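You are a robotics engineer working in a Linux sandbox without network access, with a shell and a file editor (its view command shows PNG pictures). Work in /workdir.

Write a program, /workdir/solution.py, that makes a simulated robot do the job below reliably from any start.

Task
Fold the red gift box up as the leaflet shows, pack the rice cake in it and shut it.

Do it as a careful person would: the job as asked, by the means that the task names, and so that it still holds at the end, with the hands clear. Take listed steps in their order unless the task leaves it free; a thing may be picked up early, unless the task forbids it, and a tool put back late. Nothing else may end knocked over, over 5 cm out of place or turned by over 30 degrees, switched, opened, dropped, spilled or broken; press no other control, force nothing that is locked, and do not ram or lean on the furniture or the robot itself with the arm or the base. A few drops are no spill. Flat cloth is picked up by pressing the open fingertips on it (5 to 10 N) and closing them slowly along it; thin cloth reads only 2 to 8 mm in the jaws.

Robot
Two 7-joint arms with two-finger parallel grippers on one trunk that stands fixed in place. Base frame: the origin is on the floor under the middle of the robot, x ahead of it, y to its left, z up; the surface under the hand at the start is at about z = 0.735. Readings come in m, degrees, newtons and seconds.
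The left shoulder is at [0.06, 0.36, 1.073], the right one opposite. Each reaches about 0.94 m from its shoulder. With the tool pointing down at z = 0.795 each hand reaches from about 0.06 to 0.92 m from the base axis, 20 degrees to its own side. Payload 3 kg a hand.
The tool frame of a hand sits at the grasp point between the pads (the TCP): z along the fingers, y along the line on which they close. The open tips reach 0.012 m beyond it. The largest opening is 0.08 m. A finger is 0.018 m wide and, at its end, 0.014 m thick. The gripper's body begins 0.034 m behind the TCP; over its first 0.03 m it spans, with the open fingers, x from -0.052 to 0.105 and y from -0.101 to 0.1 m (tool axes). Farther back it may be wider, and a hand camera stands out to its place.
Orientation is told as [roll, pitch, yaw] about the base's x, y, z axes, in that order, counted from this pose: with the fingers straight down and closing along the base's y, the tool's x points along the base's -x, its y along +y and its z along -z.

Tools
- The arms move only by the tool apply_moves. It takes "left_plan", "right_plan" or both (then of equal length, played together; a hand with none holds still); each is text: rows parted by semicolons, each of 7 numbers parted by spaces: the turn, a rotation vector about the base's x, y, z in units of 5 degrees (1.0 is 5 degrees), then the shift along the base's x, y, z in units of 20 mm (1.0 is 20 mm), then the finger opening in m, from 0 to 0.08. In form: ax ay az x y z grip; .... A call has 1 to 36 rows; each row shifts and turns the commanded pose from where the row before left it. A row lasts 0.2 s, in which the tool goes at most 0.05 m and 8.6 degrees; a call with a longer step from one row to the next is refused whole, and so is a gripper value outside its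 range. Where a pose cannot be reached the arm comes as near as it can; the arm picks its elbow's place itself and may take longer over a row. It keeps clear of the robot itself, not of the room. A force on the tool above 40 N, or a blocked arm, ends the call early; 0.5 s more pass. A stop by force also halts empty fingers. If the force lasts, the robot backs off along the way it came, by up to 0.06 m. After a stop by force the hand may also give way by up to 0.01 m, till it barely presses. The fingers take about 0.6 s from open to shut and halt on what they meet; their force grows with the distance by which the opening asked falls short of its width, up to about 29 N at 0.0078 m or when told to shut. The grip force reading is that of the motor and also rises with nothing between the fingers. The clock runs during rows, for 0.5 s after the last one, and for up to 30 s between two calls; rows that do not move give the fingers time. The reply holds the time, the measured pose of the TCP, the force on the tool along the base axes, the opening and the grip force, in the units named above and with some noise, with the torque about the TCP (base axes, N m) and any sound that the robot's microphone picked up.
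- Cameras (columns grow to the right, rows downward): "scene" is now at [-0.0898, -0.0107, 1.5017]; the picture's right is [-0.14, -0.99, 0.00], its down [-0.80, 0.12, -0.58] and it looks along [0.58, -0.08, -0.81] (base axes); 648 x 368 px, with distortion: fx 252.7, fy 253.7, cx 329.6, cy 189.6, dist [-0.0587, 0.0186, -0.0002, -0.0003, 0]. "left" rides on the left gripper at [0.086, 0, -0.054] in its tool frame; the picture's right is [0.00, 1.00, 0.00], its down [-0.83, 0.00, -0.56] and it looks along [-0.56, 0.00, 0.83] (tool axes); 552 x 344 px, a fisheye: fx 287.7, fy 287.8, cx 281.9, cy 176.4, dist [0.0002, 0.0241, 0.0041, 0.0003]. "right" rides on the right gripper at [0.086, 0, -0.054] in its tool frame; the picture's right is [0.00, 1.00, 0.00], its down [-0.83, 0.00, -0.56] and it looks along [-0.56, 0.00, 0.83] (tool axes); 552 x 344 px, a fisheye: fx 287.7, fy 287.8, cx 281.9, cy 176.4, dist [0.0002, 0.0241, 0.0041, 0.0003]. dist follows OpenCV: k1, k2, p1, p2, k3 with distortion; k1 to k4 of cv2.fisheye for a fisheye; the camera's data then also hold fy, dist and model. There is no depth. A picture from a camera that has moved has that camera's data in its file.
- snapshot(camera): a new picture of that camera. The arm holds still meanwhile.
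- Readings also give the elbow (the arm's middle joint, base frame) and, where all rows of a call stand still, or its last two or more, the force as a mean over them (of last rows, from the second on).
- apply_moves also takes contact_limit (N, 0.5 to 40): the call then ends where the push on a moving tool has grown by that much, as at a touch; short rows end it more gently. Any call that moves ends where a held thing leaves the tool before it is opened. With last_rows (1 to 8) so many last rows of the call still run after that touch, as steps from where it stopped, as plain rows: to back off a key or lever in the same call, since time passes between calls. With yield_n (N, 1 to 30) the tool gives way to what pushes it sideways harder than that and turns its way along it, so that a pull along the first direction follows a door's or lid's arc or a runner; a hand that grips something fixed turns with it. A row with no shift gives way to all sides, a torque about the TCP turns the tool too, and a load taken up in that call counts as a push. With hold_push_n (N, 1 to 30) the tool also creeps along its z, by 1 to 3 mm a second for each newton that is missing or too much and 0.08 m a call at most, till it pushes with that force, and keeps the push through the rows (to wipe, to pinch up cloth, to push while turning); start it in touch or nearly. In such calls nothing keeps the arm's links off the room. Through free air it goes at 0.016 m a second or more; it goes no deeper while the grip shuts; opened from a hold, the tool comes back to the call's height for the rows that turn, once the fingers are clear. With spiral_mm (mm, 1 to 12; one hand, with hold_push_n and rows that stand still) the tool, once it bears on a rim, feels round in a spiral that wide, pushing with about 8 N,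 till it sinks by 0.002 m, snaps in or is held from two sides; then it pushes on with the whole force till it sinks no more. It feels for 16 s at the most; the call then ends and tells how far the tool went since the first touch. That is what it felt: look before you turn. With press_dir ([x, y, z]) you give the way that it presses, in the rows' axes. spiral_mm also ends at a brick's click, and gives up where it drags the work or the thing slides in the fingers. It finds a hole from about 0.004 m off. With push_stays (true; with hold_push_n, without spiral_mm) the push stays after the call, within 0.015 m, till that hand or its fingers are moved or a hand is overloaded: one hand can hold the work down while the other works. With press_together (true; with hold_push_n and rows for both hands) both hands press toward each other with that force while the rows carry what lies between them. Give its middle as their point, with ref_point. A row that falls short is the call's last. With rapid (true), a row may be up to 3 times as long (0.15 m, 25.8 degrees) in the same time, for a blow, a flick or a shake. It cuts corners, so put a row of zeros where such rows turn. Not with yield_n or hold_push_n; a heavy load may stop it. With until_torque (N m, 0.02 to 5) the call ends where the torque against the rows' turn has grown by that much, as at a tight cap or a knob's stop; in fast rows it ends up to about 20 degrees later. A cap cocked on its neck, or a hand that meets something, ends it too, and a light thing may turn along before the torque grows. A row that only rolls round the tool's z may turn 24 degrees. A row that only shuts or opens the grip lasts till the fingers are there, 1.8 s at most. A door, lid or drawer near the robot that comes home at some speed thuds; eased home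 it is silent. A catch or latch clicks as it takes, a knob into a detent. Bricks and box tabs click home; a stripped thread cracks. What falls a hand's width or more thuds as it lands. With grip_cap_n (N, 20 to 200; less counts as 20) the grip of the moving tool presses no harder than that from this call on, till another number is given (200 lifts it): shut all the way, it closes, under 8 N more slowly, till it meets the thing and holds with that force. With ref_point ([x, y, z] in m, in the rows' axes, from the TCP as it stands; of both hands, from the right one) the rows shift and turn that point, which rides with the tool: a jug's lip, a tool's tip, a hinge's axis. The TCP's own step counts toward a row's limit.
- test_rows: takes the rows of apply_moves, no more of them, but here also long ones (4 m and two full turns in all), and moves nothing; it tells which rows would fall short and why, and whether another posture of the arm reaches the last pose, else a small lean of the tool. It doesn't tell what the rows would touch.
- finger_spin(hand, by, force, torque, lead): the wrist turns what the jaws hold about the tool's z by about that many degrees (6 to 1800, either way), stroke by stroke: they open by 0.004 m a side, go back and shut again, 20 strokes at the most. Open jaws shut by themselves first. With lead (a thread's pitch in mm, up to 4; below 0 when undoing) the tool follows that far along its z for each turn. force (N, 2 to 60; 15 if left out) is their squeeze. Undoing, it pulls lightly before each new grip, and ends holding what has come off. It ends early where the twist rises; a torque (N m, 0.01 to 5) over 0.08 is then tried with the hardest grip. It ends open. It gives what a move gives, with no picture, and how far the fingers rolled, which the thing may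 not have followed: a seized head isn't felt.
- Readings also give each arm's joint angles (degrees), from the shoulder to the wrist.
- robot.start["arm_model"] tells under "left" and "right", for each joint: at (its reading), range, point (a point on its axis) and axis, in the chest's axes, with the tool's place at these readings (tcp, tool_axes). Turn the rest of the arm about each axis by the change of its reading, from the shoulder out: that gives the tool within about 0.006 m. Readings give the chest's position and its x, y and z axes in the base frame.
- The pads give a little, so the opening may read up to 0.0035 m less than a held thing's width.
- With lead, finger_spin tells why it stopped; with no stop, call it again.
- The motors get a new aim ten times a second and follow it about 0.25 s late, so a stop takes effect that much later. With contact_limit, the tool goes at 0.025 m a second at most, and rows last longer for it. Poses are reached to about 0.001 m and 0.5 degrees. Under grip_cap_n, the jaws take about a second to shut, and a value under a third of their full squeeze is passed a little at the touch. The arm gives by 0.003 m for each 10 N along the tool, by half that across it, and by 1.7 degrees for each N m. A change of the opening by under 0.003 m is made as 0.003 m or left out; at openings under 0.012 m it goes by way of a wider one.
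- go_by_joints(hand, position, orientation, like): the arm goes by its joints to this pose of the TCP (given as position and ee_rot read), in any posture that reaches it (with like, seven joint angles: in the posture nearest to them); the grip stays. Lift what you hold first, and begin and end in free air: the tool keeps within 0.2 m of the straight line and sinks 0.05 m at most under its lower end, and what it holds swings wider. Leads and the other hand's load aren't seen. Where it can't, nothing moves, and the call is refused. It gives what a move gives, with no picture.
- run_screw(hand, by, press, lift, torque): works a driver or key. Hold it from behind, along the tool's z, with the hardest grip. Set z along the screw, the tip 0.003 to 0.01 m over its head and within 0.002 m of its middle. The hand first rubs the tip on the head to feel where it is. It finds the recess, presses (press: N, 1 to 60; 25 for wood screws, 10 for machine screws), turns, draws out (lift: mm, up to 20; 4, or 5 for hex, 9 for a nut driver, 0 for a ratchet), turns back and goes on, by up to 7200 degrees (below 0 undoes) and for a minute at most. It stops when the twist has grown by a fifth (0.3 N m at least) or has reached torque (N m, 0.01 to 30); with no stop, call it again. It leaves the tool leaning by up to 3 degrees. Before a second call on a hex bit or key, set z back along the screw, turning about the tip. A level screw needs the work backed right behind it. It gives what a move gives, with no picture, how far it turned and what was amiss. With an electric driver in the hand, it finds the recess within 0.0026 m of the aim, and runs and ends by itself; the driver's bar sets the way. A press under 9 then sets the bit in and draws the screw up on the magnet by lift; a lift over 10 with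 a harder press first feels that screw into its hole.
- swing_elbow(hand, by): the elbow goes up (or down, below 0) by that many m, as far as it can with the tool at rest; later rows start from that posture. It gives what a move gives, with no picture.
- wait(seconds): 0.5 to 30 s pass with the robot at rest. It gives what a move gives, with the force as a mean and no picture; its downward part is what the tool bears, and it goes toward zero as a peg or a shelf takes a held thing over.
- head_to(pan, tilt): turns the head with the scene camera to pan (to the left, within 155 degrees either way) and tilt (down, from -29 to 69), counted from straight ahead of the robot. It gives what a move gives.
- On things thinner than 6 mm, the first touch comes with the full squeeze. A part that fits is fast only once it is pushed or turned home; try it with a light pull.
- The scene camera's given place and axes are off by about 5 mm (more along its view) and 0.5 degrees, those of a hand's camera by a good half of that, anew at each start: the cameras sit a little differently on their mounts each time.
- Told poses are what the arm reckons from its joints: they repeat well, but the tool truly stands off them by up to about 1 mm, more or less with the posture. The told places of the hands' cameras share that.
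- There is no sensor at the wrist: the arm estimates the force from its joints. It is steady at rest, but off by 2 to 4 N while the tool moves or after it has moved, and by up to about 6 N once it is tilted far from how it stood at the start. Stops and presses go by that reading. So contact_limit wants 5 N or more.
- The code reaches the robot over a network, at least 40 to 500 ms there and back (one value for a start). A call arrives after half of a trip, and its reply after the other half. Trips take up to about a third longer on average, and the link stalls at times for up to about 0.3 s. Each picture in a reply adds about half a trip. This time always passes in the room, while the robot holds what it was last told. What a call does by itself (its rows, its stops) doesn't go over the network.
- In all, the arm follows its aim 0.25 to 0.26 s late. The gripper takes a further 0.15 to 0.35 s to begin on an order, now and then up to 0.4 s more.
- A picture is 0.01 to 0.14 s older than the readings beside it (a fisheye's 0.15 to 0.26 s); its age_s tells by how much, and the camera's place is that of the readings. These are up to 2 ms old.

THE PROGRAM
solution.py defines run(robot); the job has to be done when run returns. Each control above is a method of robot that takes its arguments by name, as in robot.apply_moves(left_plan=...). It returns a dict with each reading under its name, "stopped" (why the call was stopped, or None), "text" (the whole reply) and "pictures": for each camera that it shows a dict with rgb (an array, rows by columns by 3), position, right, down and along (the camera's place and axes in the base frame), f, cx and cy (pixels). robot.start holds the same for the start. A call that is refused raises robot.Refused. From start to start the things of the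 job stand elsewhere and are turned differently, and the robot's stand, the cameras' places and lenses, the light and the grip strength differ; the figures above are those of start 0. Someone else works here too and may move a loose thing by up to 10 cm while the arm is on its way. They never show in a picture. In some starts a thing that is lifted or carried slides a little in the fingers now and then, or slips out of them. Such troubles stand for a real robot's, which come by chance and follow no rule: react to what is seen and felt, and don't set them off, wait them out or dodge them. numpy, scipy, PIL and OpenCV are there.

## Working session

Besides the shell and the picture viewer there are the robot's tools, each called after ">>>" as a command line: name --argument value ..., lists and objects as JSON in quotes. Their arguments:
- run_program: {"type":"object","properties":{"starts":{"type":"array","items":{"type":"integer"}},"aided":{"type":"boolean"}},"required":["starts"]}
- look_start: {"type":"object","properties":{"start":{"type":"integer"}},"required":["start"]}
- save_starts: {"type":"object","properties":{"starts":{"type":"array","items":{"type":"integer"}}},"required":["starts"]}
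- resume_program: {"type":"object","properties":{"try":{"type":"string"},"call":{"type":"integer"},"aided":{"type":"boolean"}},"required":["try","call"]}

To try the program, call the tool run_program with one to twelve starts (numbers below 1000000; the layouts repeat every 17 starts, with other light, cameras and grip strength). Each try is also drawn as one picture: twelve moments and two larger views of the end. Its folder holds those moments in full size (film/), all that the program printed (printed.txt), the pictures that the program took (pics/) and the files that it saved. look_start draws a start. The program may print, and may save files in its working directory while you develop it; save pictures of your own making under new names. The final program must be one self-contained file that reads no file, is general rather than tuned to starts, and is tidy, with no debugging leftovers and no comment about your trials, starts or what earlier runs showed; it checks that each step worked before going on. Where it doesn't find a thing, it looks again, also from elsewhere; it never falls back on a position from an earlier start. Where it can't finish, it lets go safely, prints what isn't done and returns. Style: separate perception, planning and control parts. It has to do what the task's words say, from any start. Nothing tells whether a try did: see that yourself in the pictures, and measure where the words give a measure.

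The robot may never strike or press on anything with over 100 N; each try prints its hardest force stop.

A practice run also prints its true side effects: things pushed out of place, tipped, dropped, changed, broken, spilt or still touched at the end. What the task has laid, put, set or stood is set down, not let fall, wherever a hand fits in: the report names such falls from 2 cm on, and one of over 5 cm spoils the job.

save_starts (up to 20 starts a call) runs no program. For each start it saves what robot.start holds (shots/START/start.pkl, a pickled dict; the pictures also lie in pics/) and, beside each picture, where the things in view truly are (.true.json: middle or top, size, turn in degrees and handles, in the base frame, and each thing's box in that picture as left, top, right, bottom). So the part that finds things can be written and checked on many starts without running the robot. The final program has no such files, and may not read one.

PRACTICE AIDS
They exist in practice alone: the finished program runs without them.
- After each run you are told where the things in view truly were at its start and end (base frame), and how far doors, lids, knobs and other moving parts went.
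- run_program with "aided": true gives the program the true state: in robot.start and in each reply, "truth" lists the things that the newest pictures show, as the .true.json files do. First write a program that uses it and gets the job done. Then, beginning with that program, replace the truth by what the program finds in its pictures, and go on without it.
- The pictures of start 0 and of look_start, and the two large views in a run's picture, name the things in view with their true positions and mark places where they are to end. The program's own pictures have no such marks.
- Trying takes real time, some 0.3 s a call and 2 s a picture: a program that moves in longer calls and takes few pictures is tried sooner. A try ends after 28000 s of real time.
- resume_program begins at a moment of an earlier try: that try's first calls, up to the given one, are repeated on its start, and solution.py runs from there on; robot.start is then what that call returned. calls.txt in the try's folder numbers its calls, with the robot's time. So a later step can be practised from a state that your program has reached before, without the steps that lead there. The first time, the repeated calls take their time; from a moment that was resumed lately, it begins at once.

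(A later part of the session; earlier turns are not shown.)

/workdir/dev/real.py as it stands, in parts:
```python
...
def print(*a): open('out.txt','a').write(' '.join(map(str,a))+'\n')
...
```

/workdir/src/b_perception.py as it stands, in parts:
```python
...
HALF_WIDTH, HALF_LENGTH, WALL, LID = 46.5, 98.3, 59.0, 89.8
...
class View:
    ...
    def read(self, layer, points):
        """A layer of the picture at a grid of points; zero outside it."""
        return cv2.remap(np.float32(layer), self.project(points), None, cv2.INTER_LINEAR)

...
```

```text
truly, parts that move: red gift box right outer wall turns from 90 (shut) to 0 (open) degrees: 0 at the start, 0 to 90.4 on the way, 89.5 at the end; red gift box right wall top turns from 90 (shut) to 0 (open) degrees: -0 at the start, -0 to 93.2 on the way, 93 at the end; red gift box right inner wall turns from 90 (shut) to 0 (open) degrees: -0 at the start, -0 to 109.5 on the way, 86.3 at the end; red gift box right back ear turns from 90 (shut) to 0 (open) degrees: 0 at the start, -0.2 to 89.9 on the way, 89.4 at the end; red gift box right front ear turns from 90 (shut) to 0 (open) degrees: -0 at the start, -0 to 89.8 on the way, 89.4 at the end; red gift box right lid wing turns from 90 (shut) to 0 (open) degrees: 0 at the start, -0.6 to 100.3 on the way, 88.9 at the end; red gift box back wall turns from 90 (shut) to 0 (open) degrees: -0 at the start, -0 to 96.1 on the way, 90.9 at the end; red gift box front wall turns from 90 (shut) to 0 (open) degrees: 0 at the start, -0.8 to 89.6 on the way, 89.6 at the end
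The box is folded, packed and shut.

start 523: the program ran to its end; ended at 562 s after 244 calls; force stops 0; side effects: none; picture: runs/090_start523/film.png
truly, at the start (base frame, m): red gift box middle [0.42, -0.109, 0.745], turned -89.0 degrees; rice cake middle [0.524, 0.124, 0.765], turned -92.0 degrees; red gift box inside top [0.424, -0.109, 0.747], turned -89.0 degrees; red gift box left lid wing middle [0.567, 0.003, 0.745], turned to 0.0 degrees (shut 90.0, open 0.0); red gift box left inner wall middle [0.415, 0.083, 0.745], turned to -0.0 degrees (shut 90.0, open 0.0); red gift box left back ear middle [0.491, 0.008, 0.745], turned to 0.0 degrees (shut 90.0, open 0.0); red gift box left wall top middle [0.416, 0.051, 0.745], turned to -0.0 degrees (shut 90.0, open 0.0); red gift box right lid wing middle [0.572, -0.214, 0.745], turned to 0.0 degrees (shut 90.0, open 0.0); red gift box right back ear middle [0.497, -0.222, 0.745], turned to 0.0 degrees (shut 90.0, open 0.0); red gift box right inner wall middle [0.425, -0.302, 0.745], turned to -0.0 degrees (shut 90.0, open 0.0); red gift box left outer wall middle [0.417, 0.019, 0.745], turned to 0.0 degrees (shut 90.0, open 0.0); red gift box right wall top middle [0.424, -0.27, 0.745], turned to -0.0 degrees (shut 90.0, open 0.0); red gift box right outer wall middle [0.423, -0.237, 0.745], turned to 0.0 degrees (shut 90.0, open 0.0); gift box leaflet middle [0.783, -0.1, 0.877], turned -89.0 degrees; red gift box lid middle [0.57, -0.106, 0.745], turned to -0.0 degrees (shut 90.0, open 0.0); red gift box tuck flap middle [0.641, -0.104, 0.745], turned to -0.0 degrees (shut 90.0, open 0.0)
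truly, at the end (base frame, m): red gift box left wall top middle [0.445, -0.09, 0.805], turned to 85.3 degrees (shut 90.0, open 0.0); red gift box right wall top middle [0.466, -0.28, 0.805], turned to 83.3 degrees (shut 90.0, open 0.0); red gift box left outer wall middle [0.445, -0.087, 0.775], turned to 89.5 degrees (shut 90.0, open 0.0); red gift box right outer wall middle [0.466, -0.283, 0.775], turned to 89.6 degrees (shut 90.0, open 0.0); red gift box left inner wall middle [0.445, -0.094, 0.776], turned to 94.0 degrees (shut 90.0, open 0.0); red gift box right inner wall middle [0.465, -0.276, 0.777], turned to 96.0 degrees (shut 90.0, open 0.0); red gift box lid middle [0.456, -0.185, 0.803], turned to 91.5 degrees (shut 90.0, open 0.0); red gift box front wall middle [0.409, -0.19, 0.775], turned to 89.5 degrees (shut 90.0, open 0.0); gift box work board middle [0.605, -0.105, 0.739], turned -89.0 degrees; gift box leaflet middle [0.784, -0.1, 0.877], turned -89.0 degrees
truly, parts that move: red gift box left lid wing turns from 90 (shut) to 0 (open) degrees: 0 at the start, 0 to 115.9 on the way, 88.9 at the end; red gift box left inner wall turns from 90 (shut) to 0 (open) degrees: -0 at the start, -0 to 109.8 on the way, 94 at the end; red gift box left back ear turns from 90 (shut) to 0 (open) degrees: 0 at the start, 0 to 91.1 on the way, 89.4 at the end; red gift box left wall top turns from 90 (shut) to 0 (open) degrees: -0 at the start, -0.3 to 98.2 on the way, 85.3 at the end; red gift box right lid wing turns from 90 (shut) to 0 (open) degrees: 0 at the start, -0.8 to 106.6 on the way, 88.9 at the end; red gift box right back ear turns from 90 (shut) to 0 (open) degrees: 0 at the start, -0.1 to 89.8 on the way, 89.4 at the end; red gift box right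 inner wall turns from 90 (shut) to 0 (open) degrees: -0 at the start, -0 to 111.1 on the way, 96 at the end; red gift box left outer wall turns from 90 (shut) to 0 (open) degrees: 0 at the start, 0 to 90.5 on the way, 89.5 at the end
The box is folded, packed and shut.

start 525: the program ran to its end; ended at 527 s after 243 calls; force stops 0; side effects: none; picture: runs/090_start525/film.png
truly, at the start (base frame, m): red gift box middle [0.364, -0.133, 0.745], turned -88.0 degrees; rice cake middle [0.507, 0.112, 0.765], turned 130.0 degrees; red gift box inside top [0.368, -0.132, 0.747], turned -88.0 degrees; red gift box right back ear middle [0.442, -0.245, 0.745], turned to 0.0 degrees (shut 90.0, open 0.0); red gift box right lid wing middle [0.517, -0.236, 0.745], turned to 0.0 degrees (shut 90.0, open 0.0); red gift box right wall top middle [0.369, -0.293, 0.745], turned to -0.0 degrees (shut 90.0, open 0.0); red gift box right inner wall middle [0.37, -0.325, 0.745], turned to -0.0 degrees (shut 90.0, open 0.0); red gift box right outer wall middle [0.368, -0.261, 0.745], turned to 0.0 degrees (shut 90.0, open 0.0); red gift box back wall middle [0.44, -0.13, 0.745], turned to -0.0 degrees (shut 90.0, open 0.0); red gift box lid middle [0.514, -0.128, 0.745], turned to -0.0 degrees (shut 90.0, open 0.0); red gift box right front ear middle [0.293, -0.25, 0.745], turned to -0.0 degrees (shut 90.0, open 0.0); gift box work board middle [0.549, -0.127, 0.739], turned -88.0 degrees; red gift box left lid wing middle [0.51, -0.02, 0.745], turned to 0.0 degrees (shut 90.0, open 0.0); red gift box tuck flap middle [0.585, -0.126, 0.745], turned to -0.0 degrees (shut 90.0, open 0.0); red gift box left back ear middle [0.434, -0.015, 0.745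], turned to 0.0 degrees (shut 90.0, open 0.0); gift box leaflet middle [0.727, -0.121, 0.877], turned -88.0 degrees
truly, at the end (base frame, m): red gift box right wall top middle [0.434, -0.299, 0.805], turned to 88.6 degrees (shut 90.0, open 0.0); red gift box left wall top middle [0.441, -0.108, 0.804], turned to 89.0 degrees (shut 90.0, open 0.0); red gift box right outer wall middle [0.434, -0.302, 0.775], turned to 89.5 degrees (shut 90.0, open 0.0); red gift box left outer wall middle [0.441, -0.105, 0.775], turned to 89.5 degrees (shut 90.0, open 0.0); red gift box left lid wing middle [0.443, -0.116, 0.782], turned to 88.9 degrees (shut 90.0, open 0.0); red gift box right inner wall middle [0.434, -0.295, 0.776], turned to 90.7 degrees (shut 90.0, open 0.0); red gift box left inner wall middle [0.441, -0.112, 0.776], turned to 90.3 degrees (shut 90.0, open 0.0); red gift box lid middle [0.439, -0.204, 0.803], turned to 91.5 degrees (shut 90.0, open 0.0); gift box work board middle [0.549, -0.127, 0.739], turned -88.0 degrees; red gift box tuck flap middle [0.394, -0.202, 0.776], turned to 88.0 degrees (shut 90.0, open 0.0); red gift box front wall middle [0.391, -0.202, 0.775], turned to 89.6 degrees (shut 90.0, open 0.0); gift box leaflet middle [0.727, -0.121, 0.877], turned -88.0 degrees
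truly, parts that move: red gift box right back ear turns from 90 (shut) to 0 (open) degrees: 0 at the start, -0.1 to 89.8 on the way, 89.4 at the end; red gift box right lid wing turns from 90 (shut) to 0 (open) degrees: 0 at the start, -0.8 to 106.2 on the way, 88.9 at the end; red gift box right wall top turns from 90 (shut) to 0 (open) degrees: -0 at the start, -0 to 92.1 on the way, 88.6 at the end; red gift box right inner wall turns from 90 (shut) to 0 (open) degrees: -0 at the start, -0 to 108.4 on the way, 90.7 at the end; red gift box right outer wall turns from 90 (shut) to 0 (open) degrees: 0 at the start, 0 to 90.4 on the way, 89.5 at the end; red gift box back wall turns from 90 (shut) to 0 (open) degrees: -0 at the start, -0 to 97.5 on the way, 89.4 at the end; red gift box lid turns from 90 (shut) to 0 (open) degrees: -0 at the start, -52.3 to 91.5 on the way, 91.5 at the end; red gift box right front ear turns from 90 (shut) to 0 (open) degrees: -0 at the start, -0 to 89.8 on the way, 89.4 at the end
The box is folded, packed and shut.

start 526: the program ran to its end; ended at 473 s after 243 calls; force stops 0; side effects: none; picture: runs/090_start526/film.png
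truly, at the start (base frame, m): red gift box middle [0.476, -0.072, 0.745], turned -87.0 degrees; rice cake middle [0.621, 0.244, 0.761], turned -33.0 degrees; red gift box inside top [0.48, -0.071, 0.747], turned -87.0 degrees; red gift box right back ear middle [0.556, -0.183, 0.745], turned to 0.0 degrees (shut 90.0, open 0.0); red gift box right lid wing middle [0.631, -0.173, 0.745], turned to 0.0 degrees (shut 90.0, open 0.0); red gift box right outer wall middle [0.482, -0.199, 0.745], turned to -0.0 degrees (shut 90.0, open 0.0); red gift box right wall top middle [0.484, -0.232, 0.745], turned to -0.0 degrees (shut 90.0, open 0.0); red gift box right inner wall middle [0.485, -0.264, 0.745], turned to -0.0 degrees (shut 90.0, open 0.0); red gift box back wall middle [0.552, -0.068, 0.745], turned to -0.0 degrees (shut 90.0, open 0.0); red gift box lid middle [0.626, -0.064, 0.745], turned to -0.0 degrees (shut 90.0, open 0.0); gift box work board middle [0.661, -0.063, 0.739], turned -87.0 degrees; red gift box left inner wall middle [0.467, 0.121, 0.745], turned to -0.0 degrees (shut 90.0, open 0.0); red gift box tuck flap middle [0.697, -0.061, 0.745], turned to -0.0 degrees (shut 90.0, open 0.0); red gift box right front ear middle [0.407, -0.19, 0.745], turned to -0.0 degrees (shut 90.0, open 0.0); red gift box left lid wing middle [0.621, 0.044, 0.745], turned to 0.0 degrees (shut 90.0, open 0.0); red gift box left back ear middle [0.545, 0.047, 0.745], turned to 0.0 degrees (shut 90.0, open 0.0)
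truly, at the end (base frame, m): red gift box right wall top middle [0.471, -0.25, 0.805], turned to 82.2 degrees (shut 90.0, open 0.0); red gift box left wall top middle [0.485, -0.06, 0.805], turned to 85.6 degrees (shut 90.0, open 0.0); red gift box right outer wall middle [0.47, -0.254, 0.775], turned to 89.6 degrees (shut 90.0, open 0.0); red gift box left outer wall middle [0.485, -0.057, 0.775], turned to 89.5 degrees (shut 90.0, open 0.0); red gift box right inner wall middle [0.471, -0.247, 0.777], turned to 97.0 degrees (shut 90.0, open 0.0); red gift box left inner wall middle [0.484, -0.064, 0.776], turned to 93.7 degrees (shut 90.0, open 0.0); red gift box lid middle [0.478, -0.155, 0.803], turned to 91.5 degrees (shut 90.0, open 0.0); red gift box front wall middle [0.431, -0.152, 0.775], turned to 89.4 degrees (shut 90.0, open 0.0); gift box work board middle [0.661, -0.063, 0.739], turned -87.0 degrees; gift box leaflet middle [0.84, -0.054, 0.877], turned -87.0 degrees
truly, parts that move: red gift box right back ear turns from 90 (shut) to 0 (open) degrees: 0 at the start, -0.1 to 90 on the way, 89.4 at the end; red gift box right lid wing turns from 90 (shut) to 0 (open) degrees: 0 at the start, -1.1 to 112.3 on the way, 89 at the end; red gift box right outer wall turns from 90 (shut) to 0 (open) degrees: -0 at the start, -0 to 90.4 on the way, 89.6 at the end; red gift box right wall top turns from 90 (shut) to 0 (open) degrees: -0 at the start, -0 to 92.1 on the way, 82.2 at the end; red gift box right inner wall turns from 90 (shut) to 0 (open) degrees: -0 at the start, -0 to 109.7 on the way, 97 at the end; red gift box back wall turns from 90 (shut) to 0 (open) degrees: -0 at the start, -0 to 91.3 on the way, 90.8 at the end; red gift box lid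 turns from 90 (shut) to 0 (open) degrees: -0 at the start, -51.8 to 91.5 on the way, 91.5 at the end; red gift box left inner wall turns from 90 (shut) to 0 (open) degrees: -0 at the start, -0 to 108.2 on the way, 93.7 at the end
The box is folded, packed and shut.
```

```bash
cd /workdir
grep -A22 "^1[0-9]* leave_side t" runs/090_start512/out.txt | tail -16 | sed 's/carry_cake+//g' | cut -c1-250; echo; grep -n "fell short\|out of reach" runs/090_start512/log.jsonl | head -1 | python3 -c "
import sys,json
l=sys.stdin.read(); d=json.loads(l[l.index('{'):]); print([x[:300] for x in d['text'].split('\n') if 'reach' in x or 'joint' in x or 'position' in x or 'elbow' in x])"
```

```text
Trying to pack the rice cake: a hand fell short.
169 draw_back t=344  | l[1. 3. 0.] g80.0/0 r[ 0. -0.  0.] g80.0/0 right hand out of reach, approached as far as the arm can: row 1 (row 1: the arm would meet the other arm; short by 0.015 m and 0.0 degrees) TROUBLE a hand fell short
170 stand_up t=345  | l[2. 3. 0.] g80.0/0 r[ 0. -0.  0.] g80.0/0 right hand out of reach, approached as far as the arm can: row 1 (row 1: the arm would meet the other arm; short by 0.015 m and 3.0 degrees) TROUBLE a hand fell short
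    look 173 [ 0.  0. -1.] Lid=-50
174 clear_off t=351  | l[1. 2. 1.] g80.0/0 r[-1. -0. -0.] g76.0/0 
175 over_cake t=354  | l[ 2.  3. -1.] g72.1/0 r[-1.  1.  1.] g76.0/0 
    cake 178 (array([542., 291., 756.]), -179)
179 over_cake_ends t=358  | l[1. 1. 2.] g80.0/0 r[-2.  1.  0.] g76.0/0 
180  t=362  | l[ 2.  2. -0.] g80.0/0 r[-1.  0. -1.] g80.0/0 right hand out of reach, approached as far as the arm can: row 10 (row 10: the arm would meet the other arm; short by 0.036 m and 0.0 degrees) TROUBLE a hand fell short
181  t=363  | l[ 1.  2. -0.] g80.0/0 r[-1.  0. -0.] g80.0/0 
Trying to pack the rice cake: a hand fell short.
182 draw_back t=364  | l[ 1.  1. -0.] g80.0/0 r[-1.  0. -1.] g80.0/0 right hand out of reach, approached as far as the arm can: row 1 (row 1: the arm would meet the other arm; short by 0.006 m and 0.0 degrees) TROUBLE a hand fell short
183 stand_up t=365  | l[ 1.  1. -0.] g80.0/0 r[-1.  0. -0.] g80.0/0 right hand out of reach, approached as far as the arm can: row 1 (row 1: the arm would meet the other arm; short by 0.014 m and 0.0 degrees) TROUBLE a hand fell short
    look 186 [ 0. -0.  0.] Lid=-50
187 clear_off t=371  | l[ 1.  2. -1.] g80.0/0 r[-1.  1. -1.] g76.0/0 
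188 over_cake t=374  | l[ 3.  2. -1.] g72.1/0 r[-0.  1. -0.] g76.0/0 

['left_position: [0.6861, 0.2918, 0.8337]', 'left_joint angles: [51.2, 47.7, -49.7, 105.9, 47.6, 50.3, -111.8]', 'left_elbow: [0.2781, 0.189, 1.246]', 'right_position: [0.4078, 0.1007, 0.9491]', 'right_joint angles: [-21.2, 52.1, 82.2, 119.6, -58.7, 60.8, 3.4]', 'right_elbow: [0.3279, -0.376, 1.259]', 'right hand out of reach, approached as far as the arm can: row 12 (row 12: the arm would meet the other arm; short by 0.004 m and 0.0 degrees)', "right joints allow a turn about the tool's z of: [140.0, -220.0]", 'chest position: [-0.0001, 0.0001, 1.0728]']
```

```bash
cd /workdir && grep -n "" runs/090_start513/out.txt | grep -A14 "roll_side~" | cut -c1-210; grep -n "lt=\|li=" runs/090_start513/out.txt | tail -6 | cut -c1-200
```

```text
76:140 roll_side~ t=256  | l[-0. -1.  0.] g48.3/1 r[-2.  1.  2.] g2.9/40 
77:141 seat_side~ t=257  | l[ 1. -6. -1.] g24.8/3 r[-3.  5. -0.] g2.9/40 
78:142 squeeze_side~ t=259  | l[0. 2. 2.] g9.2/26 r[-0. -2. -1.] g2.9/40 
79:143 press_side+squeeze_side~ t=262  | l[ 1.  5. 15.] g9.5/13 r[-0. -3.  1.] g2.9/40 heard: click
80:144 squeeze_side~ t=264  | l[ 1.  2. -1.] g9.5/40 r[-1. -3. -1.] g2.9/40 
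81:145 let_go_lid~ t=266  | l[2. 0. 0.] g9.5/40 r[-2. -1.  0.] g39.9/0 
82:146 leave_side~ t=270  | l[ 2. -3.  0.] g40.3/0 r[-1.  1.  0.] g39.9/0 
83:    look 149 [ 3. -1.  0.] 
84:151 clamp_side t=279  | l[ 0. -1. -1.] g40.3/0 r[ 0. -0.  1.] g9.5/40 HOP
85:152 fold_wing~ t=286  | l[-2. -4.  1.] g60.5/0 r[ 1.  1. -0.] g9.5/40 
86:    look 155 [-1.  2.  0.] lw=75
87:157 push_lid_back~ t=299  | l[-0. -2.  1.] g39.9/0 r[ 1. -0.  0.] g9.5/40 
88:    look 160 [ 0. -1. -0.] Lid=-51
89:161 leave_side t=304  | l[-0. -1. -0.] g39.9/0 r[-1.  2.  1.] g40.3/0 
90:    look 164 [ 0. -1.  0.] 
```

```bash
cd /workdir && ls && ls runs | tail -30
```

```text
__pycache__
dev
pics
runs
shots
solution.py
src
start0
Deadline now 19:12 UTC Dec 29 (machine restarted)
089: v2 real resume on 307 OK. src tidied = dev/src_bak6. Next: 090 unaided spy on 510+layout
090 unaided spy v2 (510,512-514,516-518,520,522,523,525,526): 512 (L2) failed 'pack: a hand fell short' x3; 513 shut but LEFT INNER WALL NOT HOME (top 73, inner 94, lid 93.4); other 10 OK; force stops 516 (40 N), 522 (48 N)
077_start217
078_start209
079_start217
080_start217
081_start217
082_start217
083_start217
084_start217
085_start217
086_start217
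087_start217
088_start0
088_start16
088_start217
088_start307
088_start412
088_start7
089_start307
090_start510
090_start512
090_start513
090_start514
090_start516
090_start517
090_start518
090_start520
090_start522
090_start523
090_start525
090_start526
```

```bash
cd /workdir && cat src/a_control.py
```

```text
"""Fold the gift box as its leaflet shows, pack the rice cake and shut the lid.

Lengths are in mm and angles in degrees unless they go to the robot. Work is planned in the box
frame: origin on the board under the middle of the box floor, u toward the lid, v to the left, z up.
"""
import contextlib
import re
from collections import namedtuple

import cv2
import numpy as np
from scipy import ndimage
from scipy.spatial.transform import Rotation

HANDS = ("left", "right")
FINGERS_DOWN = np.diag([-1.0, 1.0, -1.0])
TIP = 12.2  # how far the fingertips reach beyond the TCP

Pose = namedtuple("Pose", "point axes gap")


class Trouble(Exception):
    """A step did not go as planned."""


def turn(axis, angle):
    return Rotation.from_euler(axis, angle, degrees=True).as_matrix()


def cos_sin(angle):
    return np.cos(np.radians(angle)), np.sin(np.radians(angle))


def steps(start, end, size=12):
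    return np.linspace(start, end, int(np.ceil(abs(end - start) / size)) + 1)


def angle_between(axes, other):
    return np.degrees(np.arccos(np.clip((np.trace(axes @ other.T) - 1) / 2, -1, 1)))


class Frame:
    """A level frame on the board. Mirrored, it swaps left and right, hands included."""

    def __init__(self, origin, yaw, side=1):
        self.origin, self.yaw, self.side = np.array(origin, float), yaw, side
        self.flip = np.diag([1.0, side, 1.0])
        self.axes = turn("z", yaw) @ self.flip

    def mirrored(self, side=-1):
        return Frame(self.origin, self.yaw, self.side * side)

    def moved(self, u=0.0, v=0.0, z=0.0, yaw=0.0):
        return Frame(self.to_base((u, v, z)), self.yaw + self.side * yaw, self.side)

    def to_base(self, points):
        return np.asarray(points, float) @ self.axes.T + self.origin

    def from_base(self, points):
        return (np.asarray(points, float) - self.origin) @ self.axes

    def hand(self, name):
        return name if self.side > 0 else HANDS[name == "left"]

    def pose_to_base(self, pose):
        return Pose(self.to_base(pose.point), self.axes @ pose.axes @ self.flip, pose.gap)

    def pose_from_base(self, pose):
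        return Pose(self.from_base(pose.point), self.axes.T @ pose.axes @ self.flip, pose.gap)


# ---------------------------------------------------------------------------------------------
# Control
# ---------------------------------------------------------------------------------------------

FAST, BRISK, FOLD, SLOW = 45, 22, 10, 4  # mm a row
ROW_TURN, CALL_ROWS = 8.3, 36
LEAST_TWIST = {"left": -240, "right": -120}

Beat = namedtuple("Beat", "step rows ways free")


def beat(step=FAST, rows=1, **ways):
    """One stretch that both hands play together; each way is a pose or a list of poses."""
    return Beat(step, rows, {hand: [way] if isinstance(way, Pose) else list(way) for hand, way in ways.items()}, False)


def fly(**ways):
    """A first beat through free air, on which an arm may take up another posture."""
    return beat(**ways)._replace(free=True)


def tilt_and_twist(axes, least=-np.pi):
    rotation = Rotation.from_matrix(axes @ FINGERS_DOWN)
    _, _, z, w = rotation.as_quat()
    twist = (2 * np.arctan2(z, w) - least) % (2 * np.pi) + least
    return np.append((rotation * Rotation.from_euler("z", -twist)).as_rotvec()[:2], twist)


def blend(hand, start, end, share):
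    """A pose between two others; the hand never twists the far way round, where its wrist's range ends."""
    least = np.radians(LEAST_TWIST[hand])
    x, y, twist = (1 - share) * tilt_and_twist(start.axes, least) + share * tilt_and_twist(end.axes, least)
    axes = (Rotation.from_rotvec([x, y, 0]) * Rotation.from_euler("z", twist)).as_matrix() @ FINGERS_DOWN
    return Pose(start.point + share * (end.point - start.point), axes, end.gap)


def refined(hand, way):
    return [way[0]] + [blend(hand, a, b, share) for a, b in zip(way, way[1:])
                       for share in np.linspace(0, 1, 2 + int(angle_between(a.axes, b.axes) / 20))[1:]]


def rows_along(way, step):
    """How many rows it takes to reach each pose of a way from its first."""
    legs = [max(np.linalg.norm(b.point - a.point) / step, angle_between(a.axes, b.axes) / ROW_TURN, 1e-6)
            for a, b in zip(way, way[1:])]
    return np.concatenate([[0], np.cumsum(legs)])


def sample(hand, way, marks, count):
    poses = []
    for mark in np.linspace(0, marks[-1], count + 1)[1:]:
        leg = min(np.searchsorted(marks, mark - 1e-9), len(way) - 1)
        poses.append(blend(hand, way[leg - 1], way[leg], (mark - marks[leg - 1]) / (marks[leg] - marks[leg - 1])))
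    return poses


def row_text(start, end):
    swing = Rotation.from_matrix(end.axes @ start.axes.T).as_rotvec(degrees=True)
    numbers = [*swing / 5, *(end.point - start.point) / 20, end.gap / 1000]
    return " ".join(f"{number:.5f}" for number in numbers)


class Arm:
    """Kinematics of one arm, for many postures at once."""

    def __init__(self, start, hand):
        model, chest = start["arm_model"][hand], np.array(start["chest position"])
        to_base = np.array(start["chest axes"]).T
        self.home, self.limits = np.radians(model["at"]), np.radians(model["range"]).T
        self.points = (np.array(model["point"]) @ to_base.T + chest) * 1000
        self.axes = np.array(model["axis"]) @ to_base.T
        self.axes /= np.linalg.norm(self.axes, axis=1, keepdims=True)
        self.tcp = (to_base @ model["tcp"] + chest) * 1000
        self.tool = to_base @ np.array(model["tool_axes"]).T
        self.outward = 1 if hand == "left" else -1

    def forward(self, joints):
        """The joints' points and axes, the TCP and the tool's axes."""
        swing, shift = np.eye(3) + np.zeros((len(joints), 3, 3)), np.zeros((len(joints), 3))
        points, axes = [], []
        for point, axis, angle in zip(self.points, self.axes, (joints - self.home).T):
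            points.append(swing @ point + shift)
            axes.append(swing @ axis)
            swing = swing @ Rotation.from_rotvec(angle[:, None] * axis).as_matrix()
            shift = points[-1] - swing @ point
        return np.stack(points, 1), np.stack(axes, 1), swing @ self.tcp + shift, swing @ self.tool

    def reach(self, pose, joints, rounds, plane=None):
        """Least-motion steps toward the pose, as the controller takes them; a plane's normal also places the elbow."""
        for _ in range(rounds):
            points, axes, tcp, tool = self.forward(joints)
            error = np.hstack([(pose.point - tcp) / 300,
                               Rotation.from_matrix(pose.axes @ tool.transpose(0, 2, 1)).as_rotvec()])
            rates = np.dstack([np.cross(axes, tcp[:, None] - points) / 300, axes])
            if plane is not None:
                lift = np.einsum("njk,nk->nj", np.cross(axes, points[:, 3:4] - points), plane) * (np.arange(7) < 3)
                error = np.column_stack([error, np.einsum("nk,nk->n", points[:, 0] - points[:, 3], plane) / 300])
                rates = np.dstack([rates, lift / 300])
            gram = rates.transpose(0, 2, 1) @ rates + 1e-4 * np.eye(error.shape[1])
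            step = (rates @ np.linalg.solve(gram, error[..., None]))[..., 0]
            joints = joints + step / np.maximum(1, np.abs(step).max(1, keepdims=True) / 0.3)
        return joints, np.linalg.norm(error, axis=1)

    def swivel_axes(self, wrist):
        """The outward and upward directions across the line from the shoulder to the wrist."""
        along = wrist - self.points[0]
        level = np.cross([0, 0, 1], along)
        up = np.cross(along, level)
        level, up = (axis / np.linalg.norm(axis, axis=-1, keepdims=True) for axis in (level, up))
        return self.outward * level, up

    def swivel(self, joints):
        """How far the elbow is swung outward from upright."""
        points = self.forward(joints)[0]
        out, up = (((points[:, 3] - points[:, 0]) * axis).sum(1) for axis in self.swivel_axes(points[:, 4]))
        return np.degrees(np.arctan2(out, up))

    def swung(self, pose, joints, swivel):
        """The postures with the tool still at the pose and the elbow swung to the given angles, which must be near."""
        out, up = self.swivel_axes(self.forward(joints)[0][:, 4])
        c, s = cos_sin(np.reshape(swivel, (-1, 1)))
        return self.reach(pose, joints, 4, c * out - s * up)[0]

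    def swings(self, pose, joints):
        """For each posture, itself and those that the elbow swings to without meeting a limit or flipping the wrist."""
        found = [joints]
        for step in (-10, 10):
            now = joints
            for _ in range(7):
                swivel = self.swivel(now) + step
                then = self.swung(pose, now, swivel)
                free = (self.room(then) > np.minimum(0.5, self.room(now))) & (np.abs(then - now).max(1) < 0.5)
                useful = np.abs(swivel - 55) < np.maximum(40, np.abs(swivel - step - 55))
                now = np.where((free & useful)[:, None], then, now)
                found.append(now)
        return np.stack(found, 1)

    def elbow_out(self, pose):
        """A posture for the pose from which the elbow can be swung without passing over the shoulder."""
        heading = -self.outward * np.degrees(np.arctan2(*(pose.point - self.points[0])[1::-1]))
        joints = self.reach(pose, np.radians([[heading - 60, 45, 80, 130, -45, 65, 0]]), 30)[0]
        for swivel in steps(self.swivel(joints)[0], 20):
            joints = self.swung(pose, joints, swivel)
        joints[:, 6] = (joints[:, 6] - self.limits[0, 6]) % (2 * np.pi) + self.limits[0, 6]
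        return joints

    def stretch(self, pose):
        """How far the wrist is from the shoulder, as a share of what the arm reaches with ease."""
        return np.linalg.norm(pose.point - 220 * pose.axes[:, 2] - self.points[0]) / 770

    def room(self, joints):
        """The least distance of a joint from its limit, or of the wrist from lying straight, in tens of degrees."""
        low, high = self.limits
        return np.degrees(np.minimum(np.minimum(joints - low, high - joints).min(1), joints[:, 5])) / 10

    def follow(self, joints, poses):
        """Where each posture ends after the poses, and its ease on the way: from 1 on, all joints have room."""
        ease = np.full(len(joints), np.inf)
        for pose in poses:
            before, (joints, error) = joints, self.reach(pose, joints, 3)
            stride = np.degrees(np.abs(joints - before)).max(1)
            ease = np.min([ease, self.room(joints), 3 - error / 0.004, 3.2 - stride / 10, self.swivel(joints) / 12], 0)
        return joints, ease


class Arms:
    """Plays planned beats on the robot and keeps track of where both hands were sent."""

    def __init__(self, robot):
        self.robot, self.reply = robot, robot.start
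        self.arm = {hand: Arm(robot.start, hand) for hand in HANDS}
        self.aim = {hand: self.measured(hand) for hand in HANDS}
        self.heard = ""

    def call(self, control, **arguments):
        try:
            self.reply = {**self.reply, **getattr(self.robot, control)(**arguments)}
        except self.robot.Refused as refusal:
            raise Trouble(str(refusal)) from refusal
        self.heard += self.reply["text"].partition("heard:")[2]
        return self.reply

    def measured(self, hand):
        axes = Rotation.from_euler("xyz", self.reply[hand + "_ee_rot"], degrees=True).as_matrix() @ FINGERS_DOWN
        return Pose(np.array(self.reply[hand + "_position"]) * 1000, axes, float(np.clip(self.gap(hand), 0, 80)))

    def gap(self, hand):
        return self.reply[hand + "_finger_gap"] * 1000

    def grip(self, hand):
        return self.reply[hand + "_grip_force"]

    def pinches(self, hand):
        """Whether the jaws, told to shut, have card between them."""
        return self.aim[hand].gap == 0 and 1.5 < self.gap(hand) < 13

    def force(self, hand):
        return np.array(self.reply[hand + "_force"])

    def joints(self, hand):
        return np.radians([self.reply[hand + "_joint angles"]])

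    def aimed(self, frame):
        return {hand: frame.pose_from_base(self.aim[frame.hand(hand)]) for hand in HANDS}

    def settle(self, hand):
        """Takes the pose of an unloaded hand as its aim, since the controller's aim drifts at stops and releases."""
        if np.linalg.norm(self.force(hand)) < 7:
            self.aim[hand] = self.measured(hand)._replace(gap=self.aim[hand].gap)

    def tracks(self, frame, beats):
        """The pose of each hand after every row, beginning with the one it starts from."""
        tracks = {hand: [self.aim[hand]] for hand in HANDS}
        for step, least, ways, _ in beats:
            ways = {frame.hand(hand): map(frame.pose_to_base, way) for hand, way in ways.items()}
            ways = {hand: refined(hand, [tracks[hand][-1], *way]) for hand, way in ways.items()}
            marks = {hand: rows_along(way, step) for hand, way in ways.items()}
            count = max([least] + [int(np.ceil(mark[-1] - 0.01)) for mark in marks.values()])
            for hand, track in tracks.items():
                track += sample(hand, ways[hand], marks[hand], count) if hand in ways else [track[-1]] * count
        return tracks

    def play(self, frame, beats, later=(), **options):
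        """Later beats are not played, but the elbows are placed to suit them too."""
        free = beats[0].free
        flight = len(self.tracks(frame, beats[:1])["left"]) if free and len(beats) + len(later) > 1 else 0
        hands = {frame.hand(hand) for each in (*beats, *later) for hand in each.ways}
        tracks = self.tracks(frame, [*beats, *later])
        whole = all([self.place_elbow(hand, tracks[hand], 1 if free else 0.3, flight) for hand in sorted(hands)])
        for hand in map(frame.hand, beats[0].ways if free else ()):
            self.settle(hand)
        self.send(self.tracks(frame, beats if whole else beats[:1]), options)
        if not whole:
            tracks = self.tracks(frame, [*beats[1:], *later])
            for hand in sorted(hands):
                self.place_elbow(hand, tracks[hand], 1, 0)
            self.send(self.tracks(frame, beats[1:]), options)

    def place_elbow(self, hand, track, enough, flight):
        """Swings the elbow, with the tool at rest, to where the arm follows the track best.

        Tells whether that will do, or another swing is due after the first poses of the track, the flight.
        """
        arm, joints = self.arm[hand], self.joints(hand)
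        if track[-1] is track[0] or arm.swivel(joints)[0] < 4 or arm.follow(joints, track[1:])[1][0] >= enough:
            return True
        postures = arm.swings(track[0], joints)[0]
        ease, whole = arm.follow(postures, track)[1], True
        if flight and ease.max() < 1:
            landed, first = arm.follow(postures, track[:flight])
            second = arm.follow(arm.swings(track[flight - 1], landed).reshape(-1, 7), track[flight - 1:])[1]
            in_two = np.minimum(first, second.reshape(len(postures), -1).max(1))
            if in_two.max() > ease.max() + 0.2:
                ease, whole = in_two, False
        rise = arm.forward(postures)[0][:, 3, 2] - arm.forward(joints)[0][0, 3, 2]
        best = np.argmax(np.minimum(ease, 1.8) + 0.2 * (np.abs(rise) < 1) - arm.swivel(postures) / 400)
        if abs(rise[best]) >= 1:
            self.call("swing_elbow", hand=hand, by=float(rise[best]) / 1000)
            self.settle(hand)
        return whole

    def send(self, tracks, options):
        """Sends the tracks as rows.

        Card that gives way in the jaws is reported as a thing lost, and a hand that presses may be stopped by a jolt:
        the rows go on after the first kind of stop, and twice after the second.
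        """
        jolts = 0
        while len(tracks["left"]) > 1:
            parts = {hand: track[:CALL_ROWS + 1] for hand, track in tracks.items()}
            moving = [hand for hand, part in parts.items() if part[-1] is not part[0]] or HANDS
            plans = {hand + "_plan": ";".join(map(row_text, parts[hand], parts[hand][1:])) for hand in moving}
            self.call("apply_moves", **plans, **options)
            stop = self.reply["stopped"] or ""
            self.aim = {hand: part[-1] for hand, part in parts.items()}
            if not stop and "out of reach" not in self.reply["text"]:
                tracks = {hand: track[CALL_ROWS:] for hand, track in tracks.items()}
                continue
            rows = min([len(parts["left"]) - 1] + [int(row) for row in re.findall(r"row (\d+)", stop)])
            for hand in HANDS if stop else moving:
                self.aim[hand] = self.measured(hand)._replace(gap=parts[hand][rows].gap)
            jolts += "held thing left" not in stop
            if not stop or jolts > 2 or "contact_limit" in options:
                raise Trouble(stop or "a hand fell short")
            tracks = self.rest_of(tracks, rows, moving)

    def rest_of(self, tracks, rows, moving):
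        """The tracks from where the hands were stopped, which may be a little before the end of so many rows."""
        def distance(row):
            return sum(np.linalg.norm(tracks[hand][row].point - self.aim[hand].point) for hand in moving).round()
        reached = min(range(rows, 0, -1), key=distance)
        return {hand: [*(blend(hand, self.aim[hand], track[reached], share) for share in (0, 1 / 3, 2 / 3)),
                       *track[reached:]] for hand, track in tracks.items()}

    def spread_elbows(self):
        """Brings both elbows outward, where the arms keep clear of each other; the hands end where they are."""
        for hand, pose in self.aim.items():
            angles = Rotation.from_matrix(pose.axes @ FINGERS_DOWN).as_euler("xyz", degrees=True)
            with contextlib.suppress(Trouble):
                self.call("go_by_joints", hand=hand, position=list(pose.point / 1000), orientation=list(angles),
                          like=list(np.degrees(self.arm[hand].elbow_out(pose)[0])))
```

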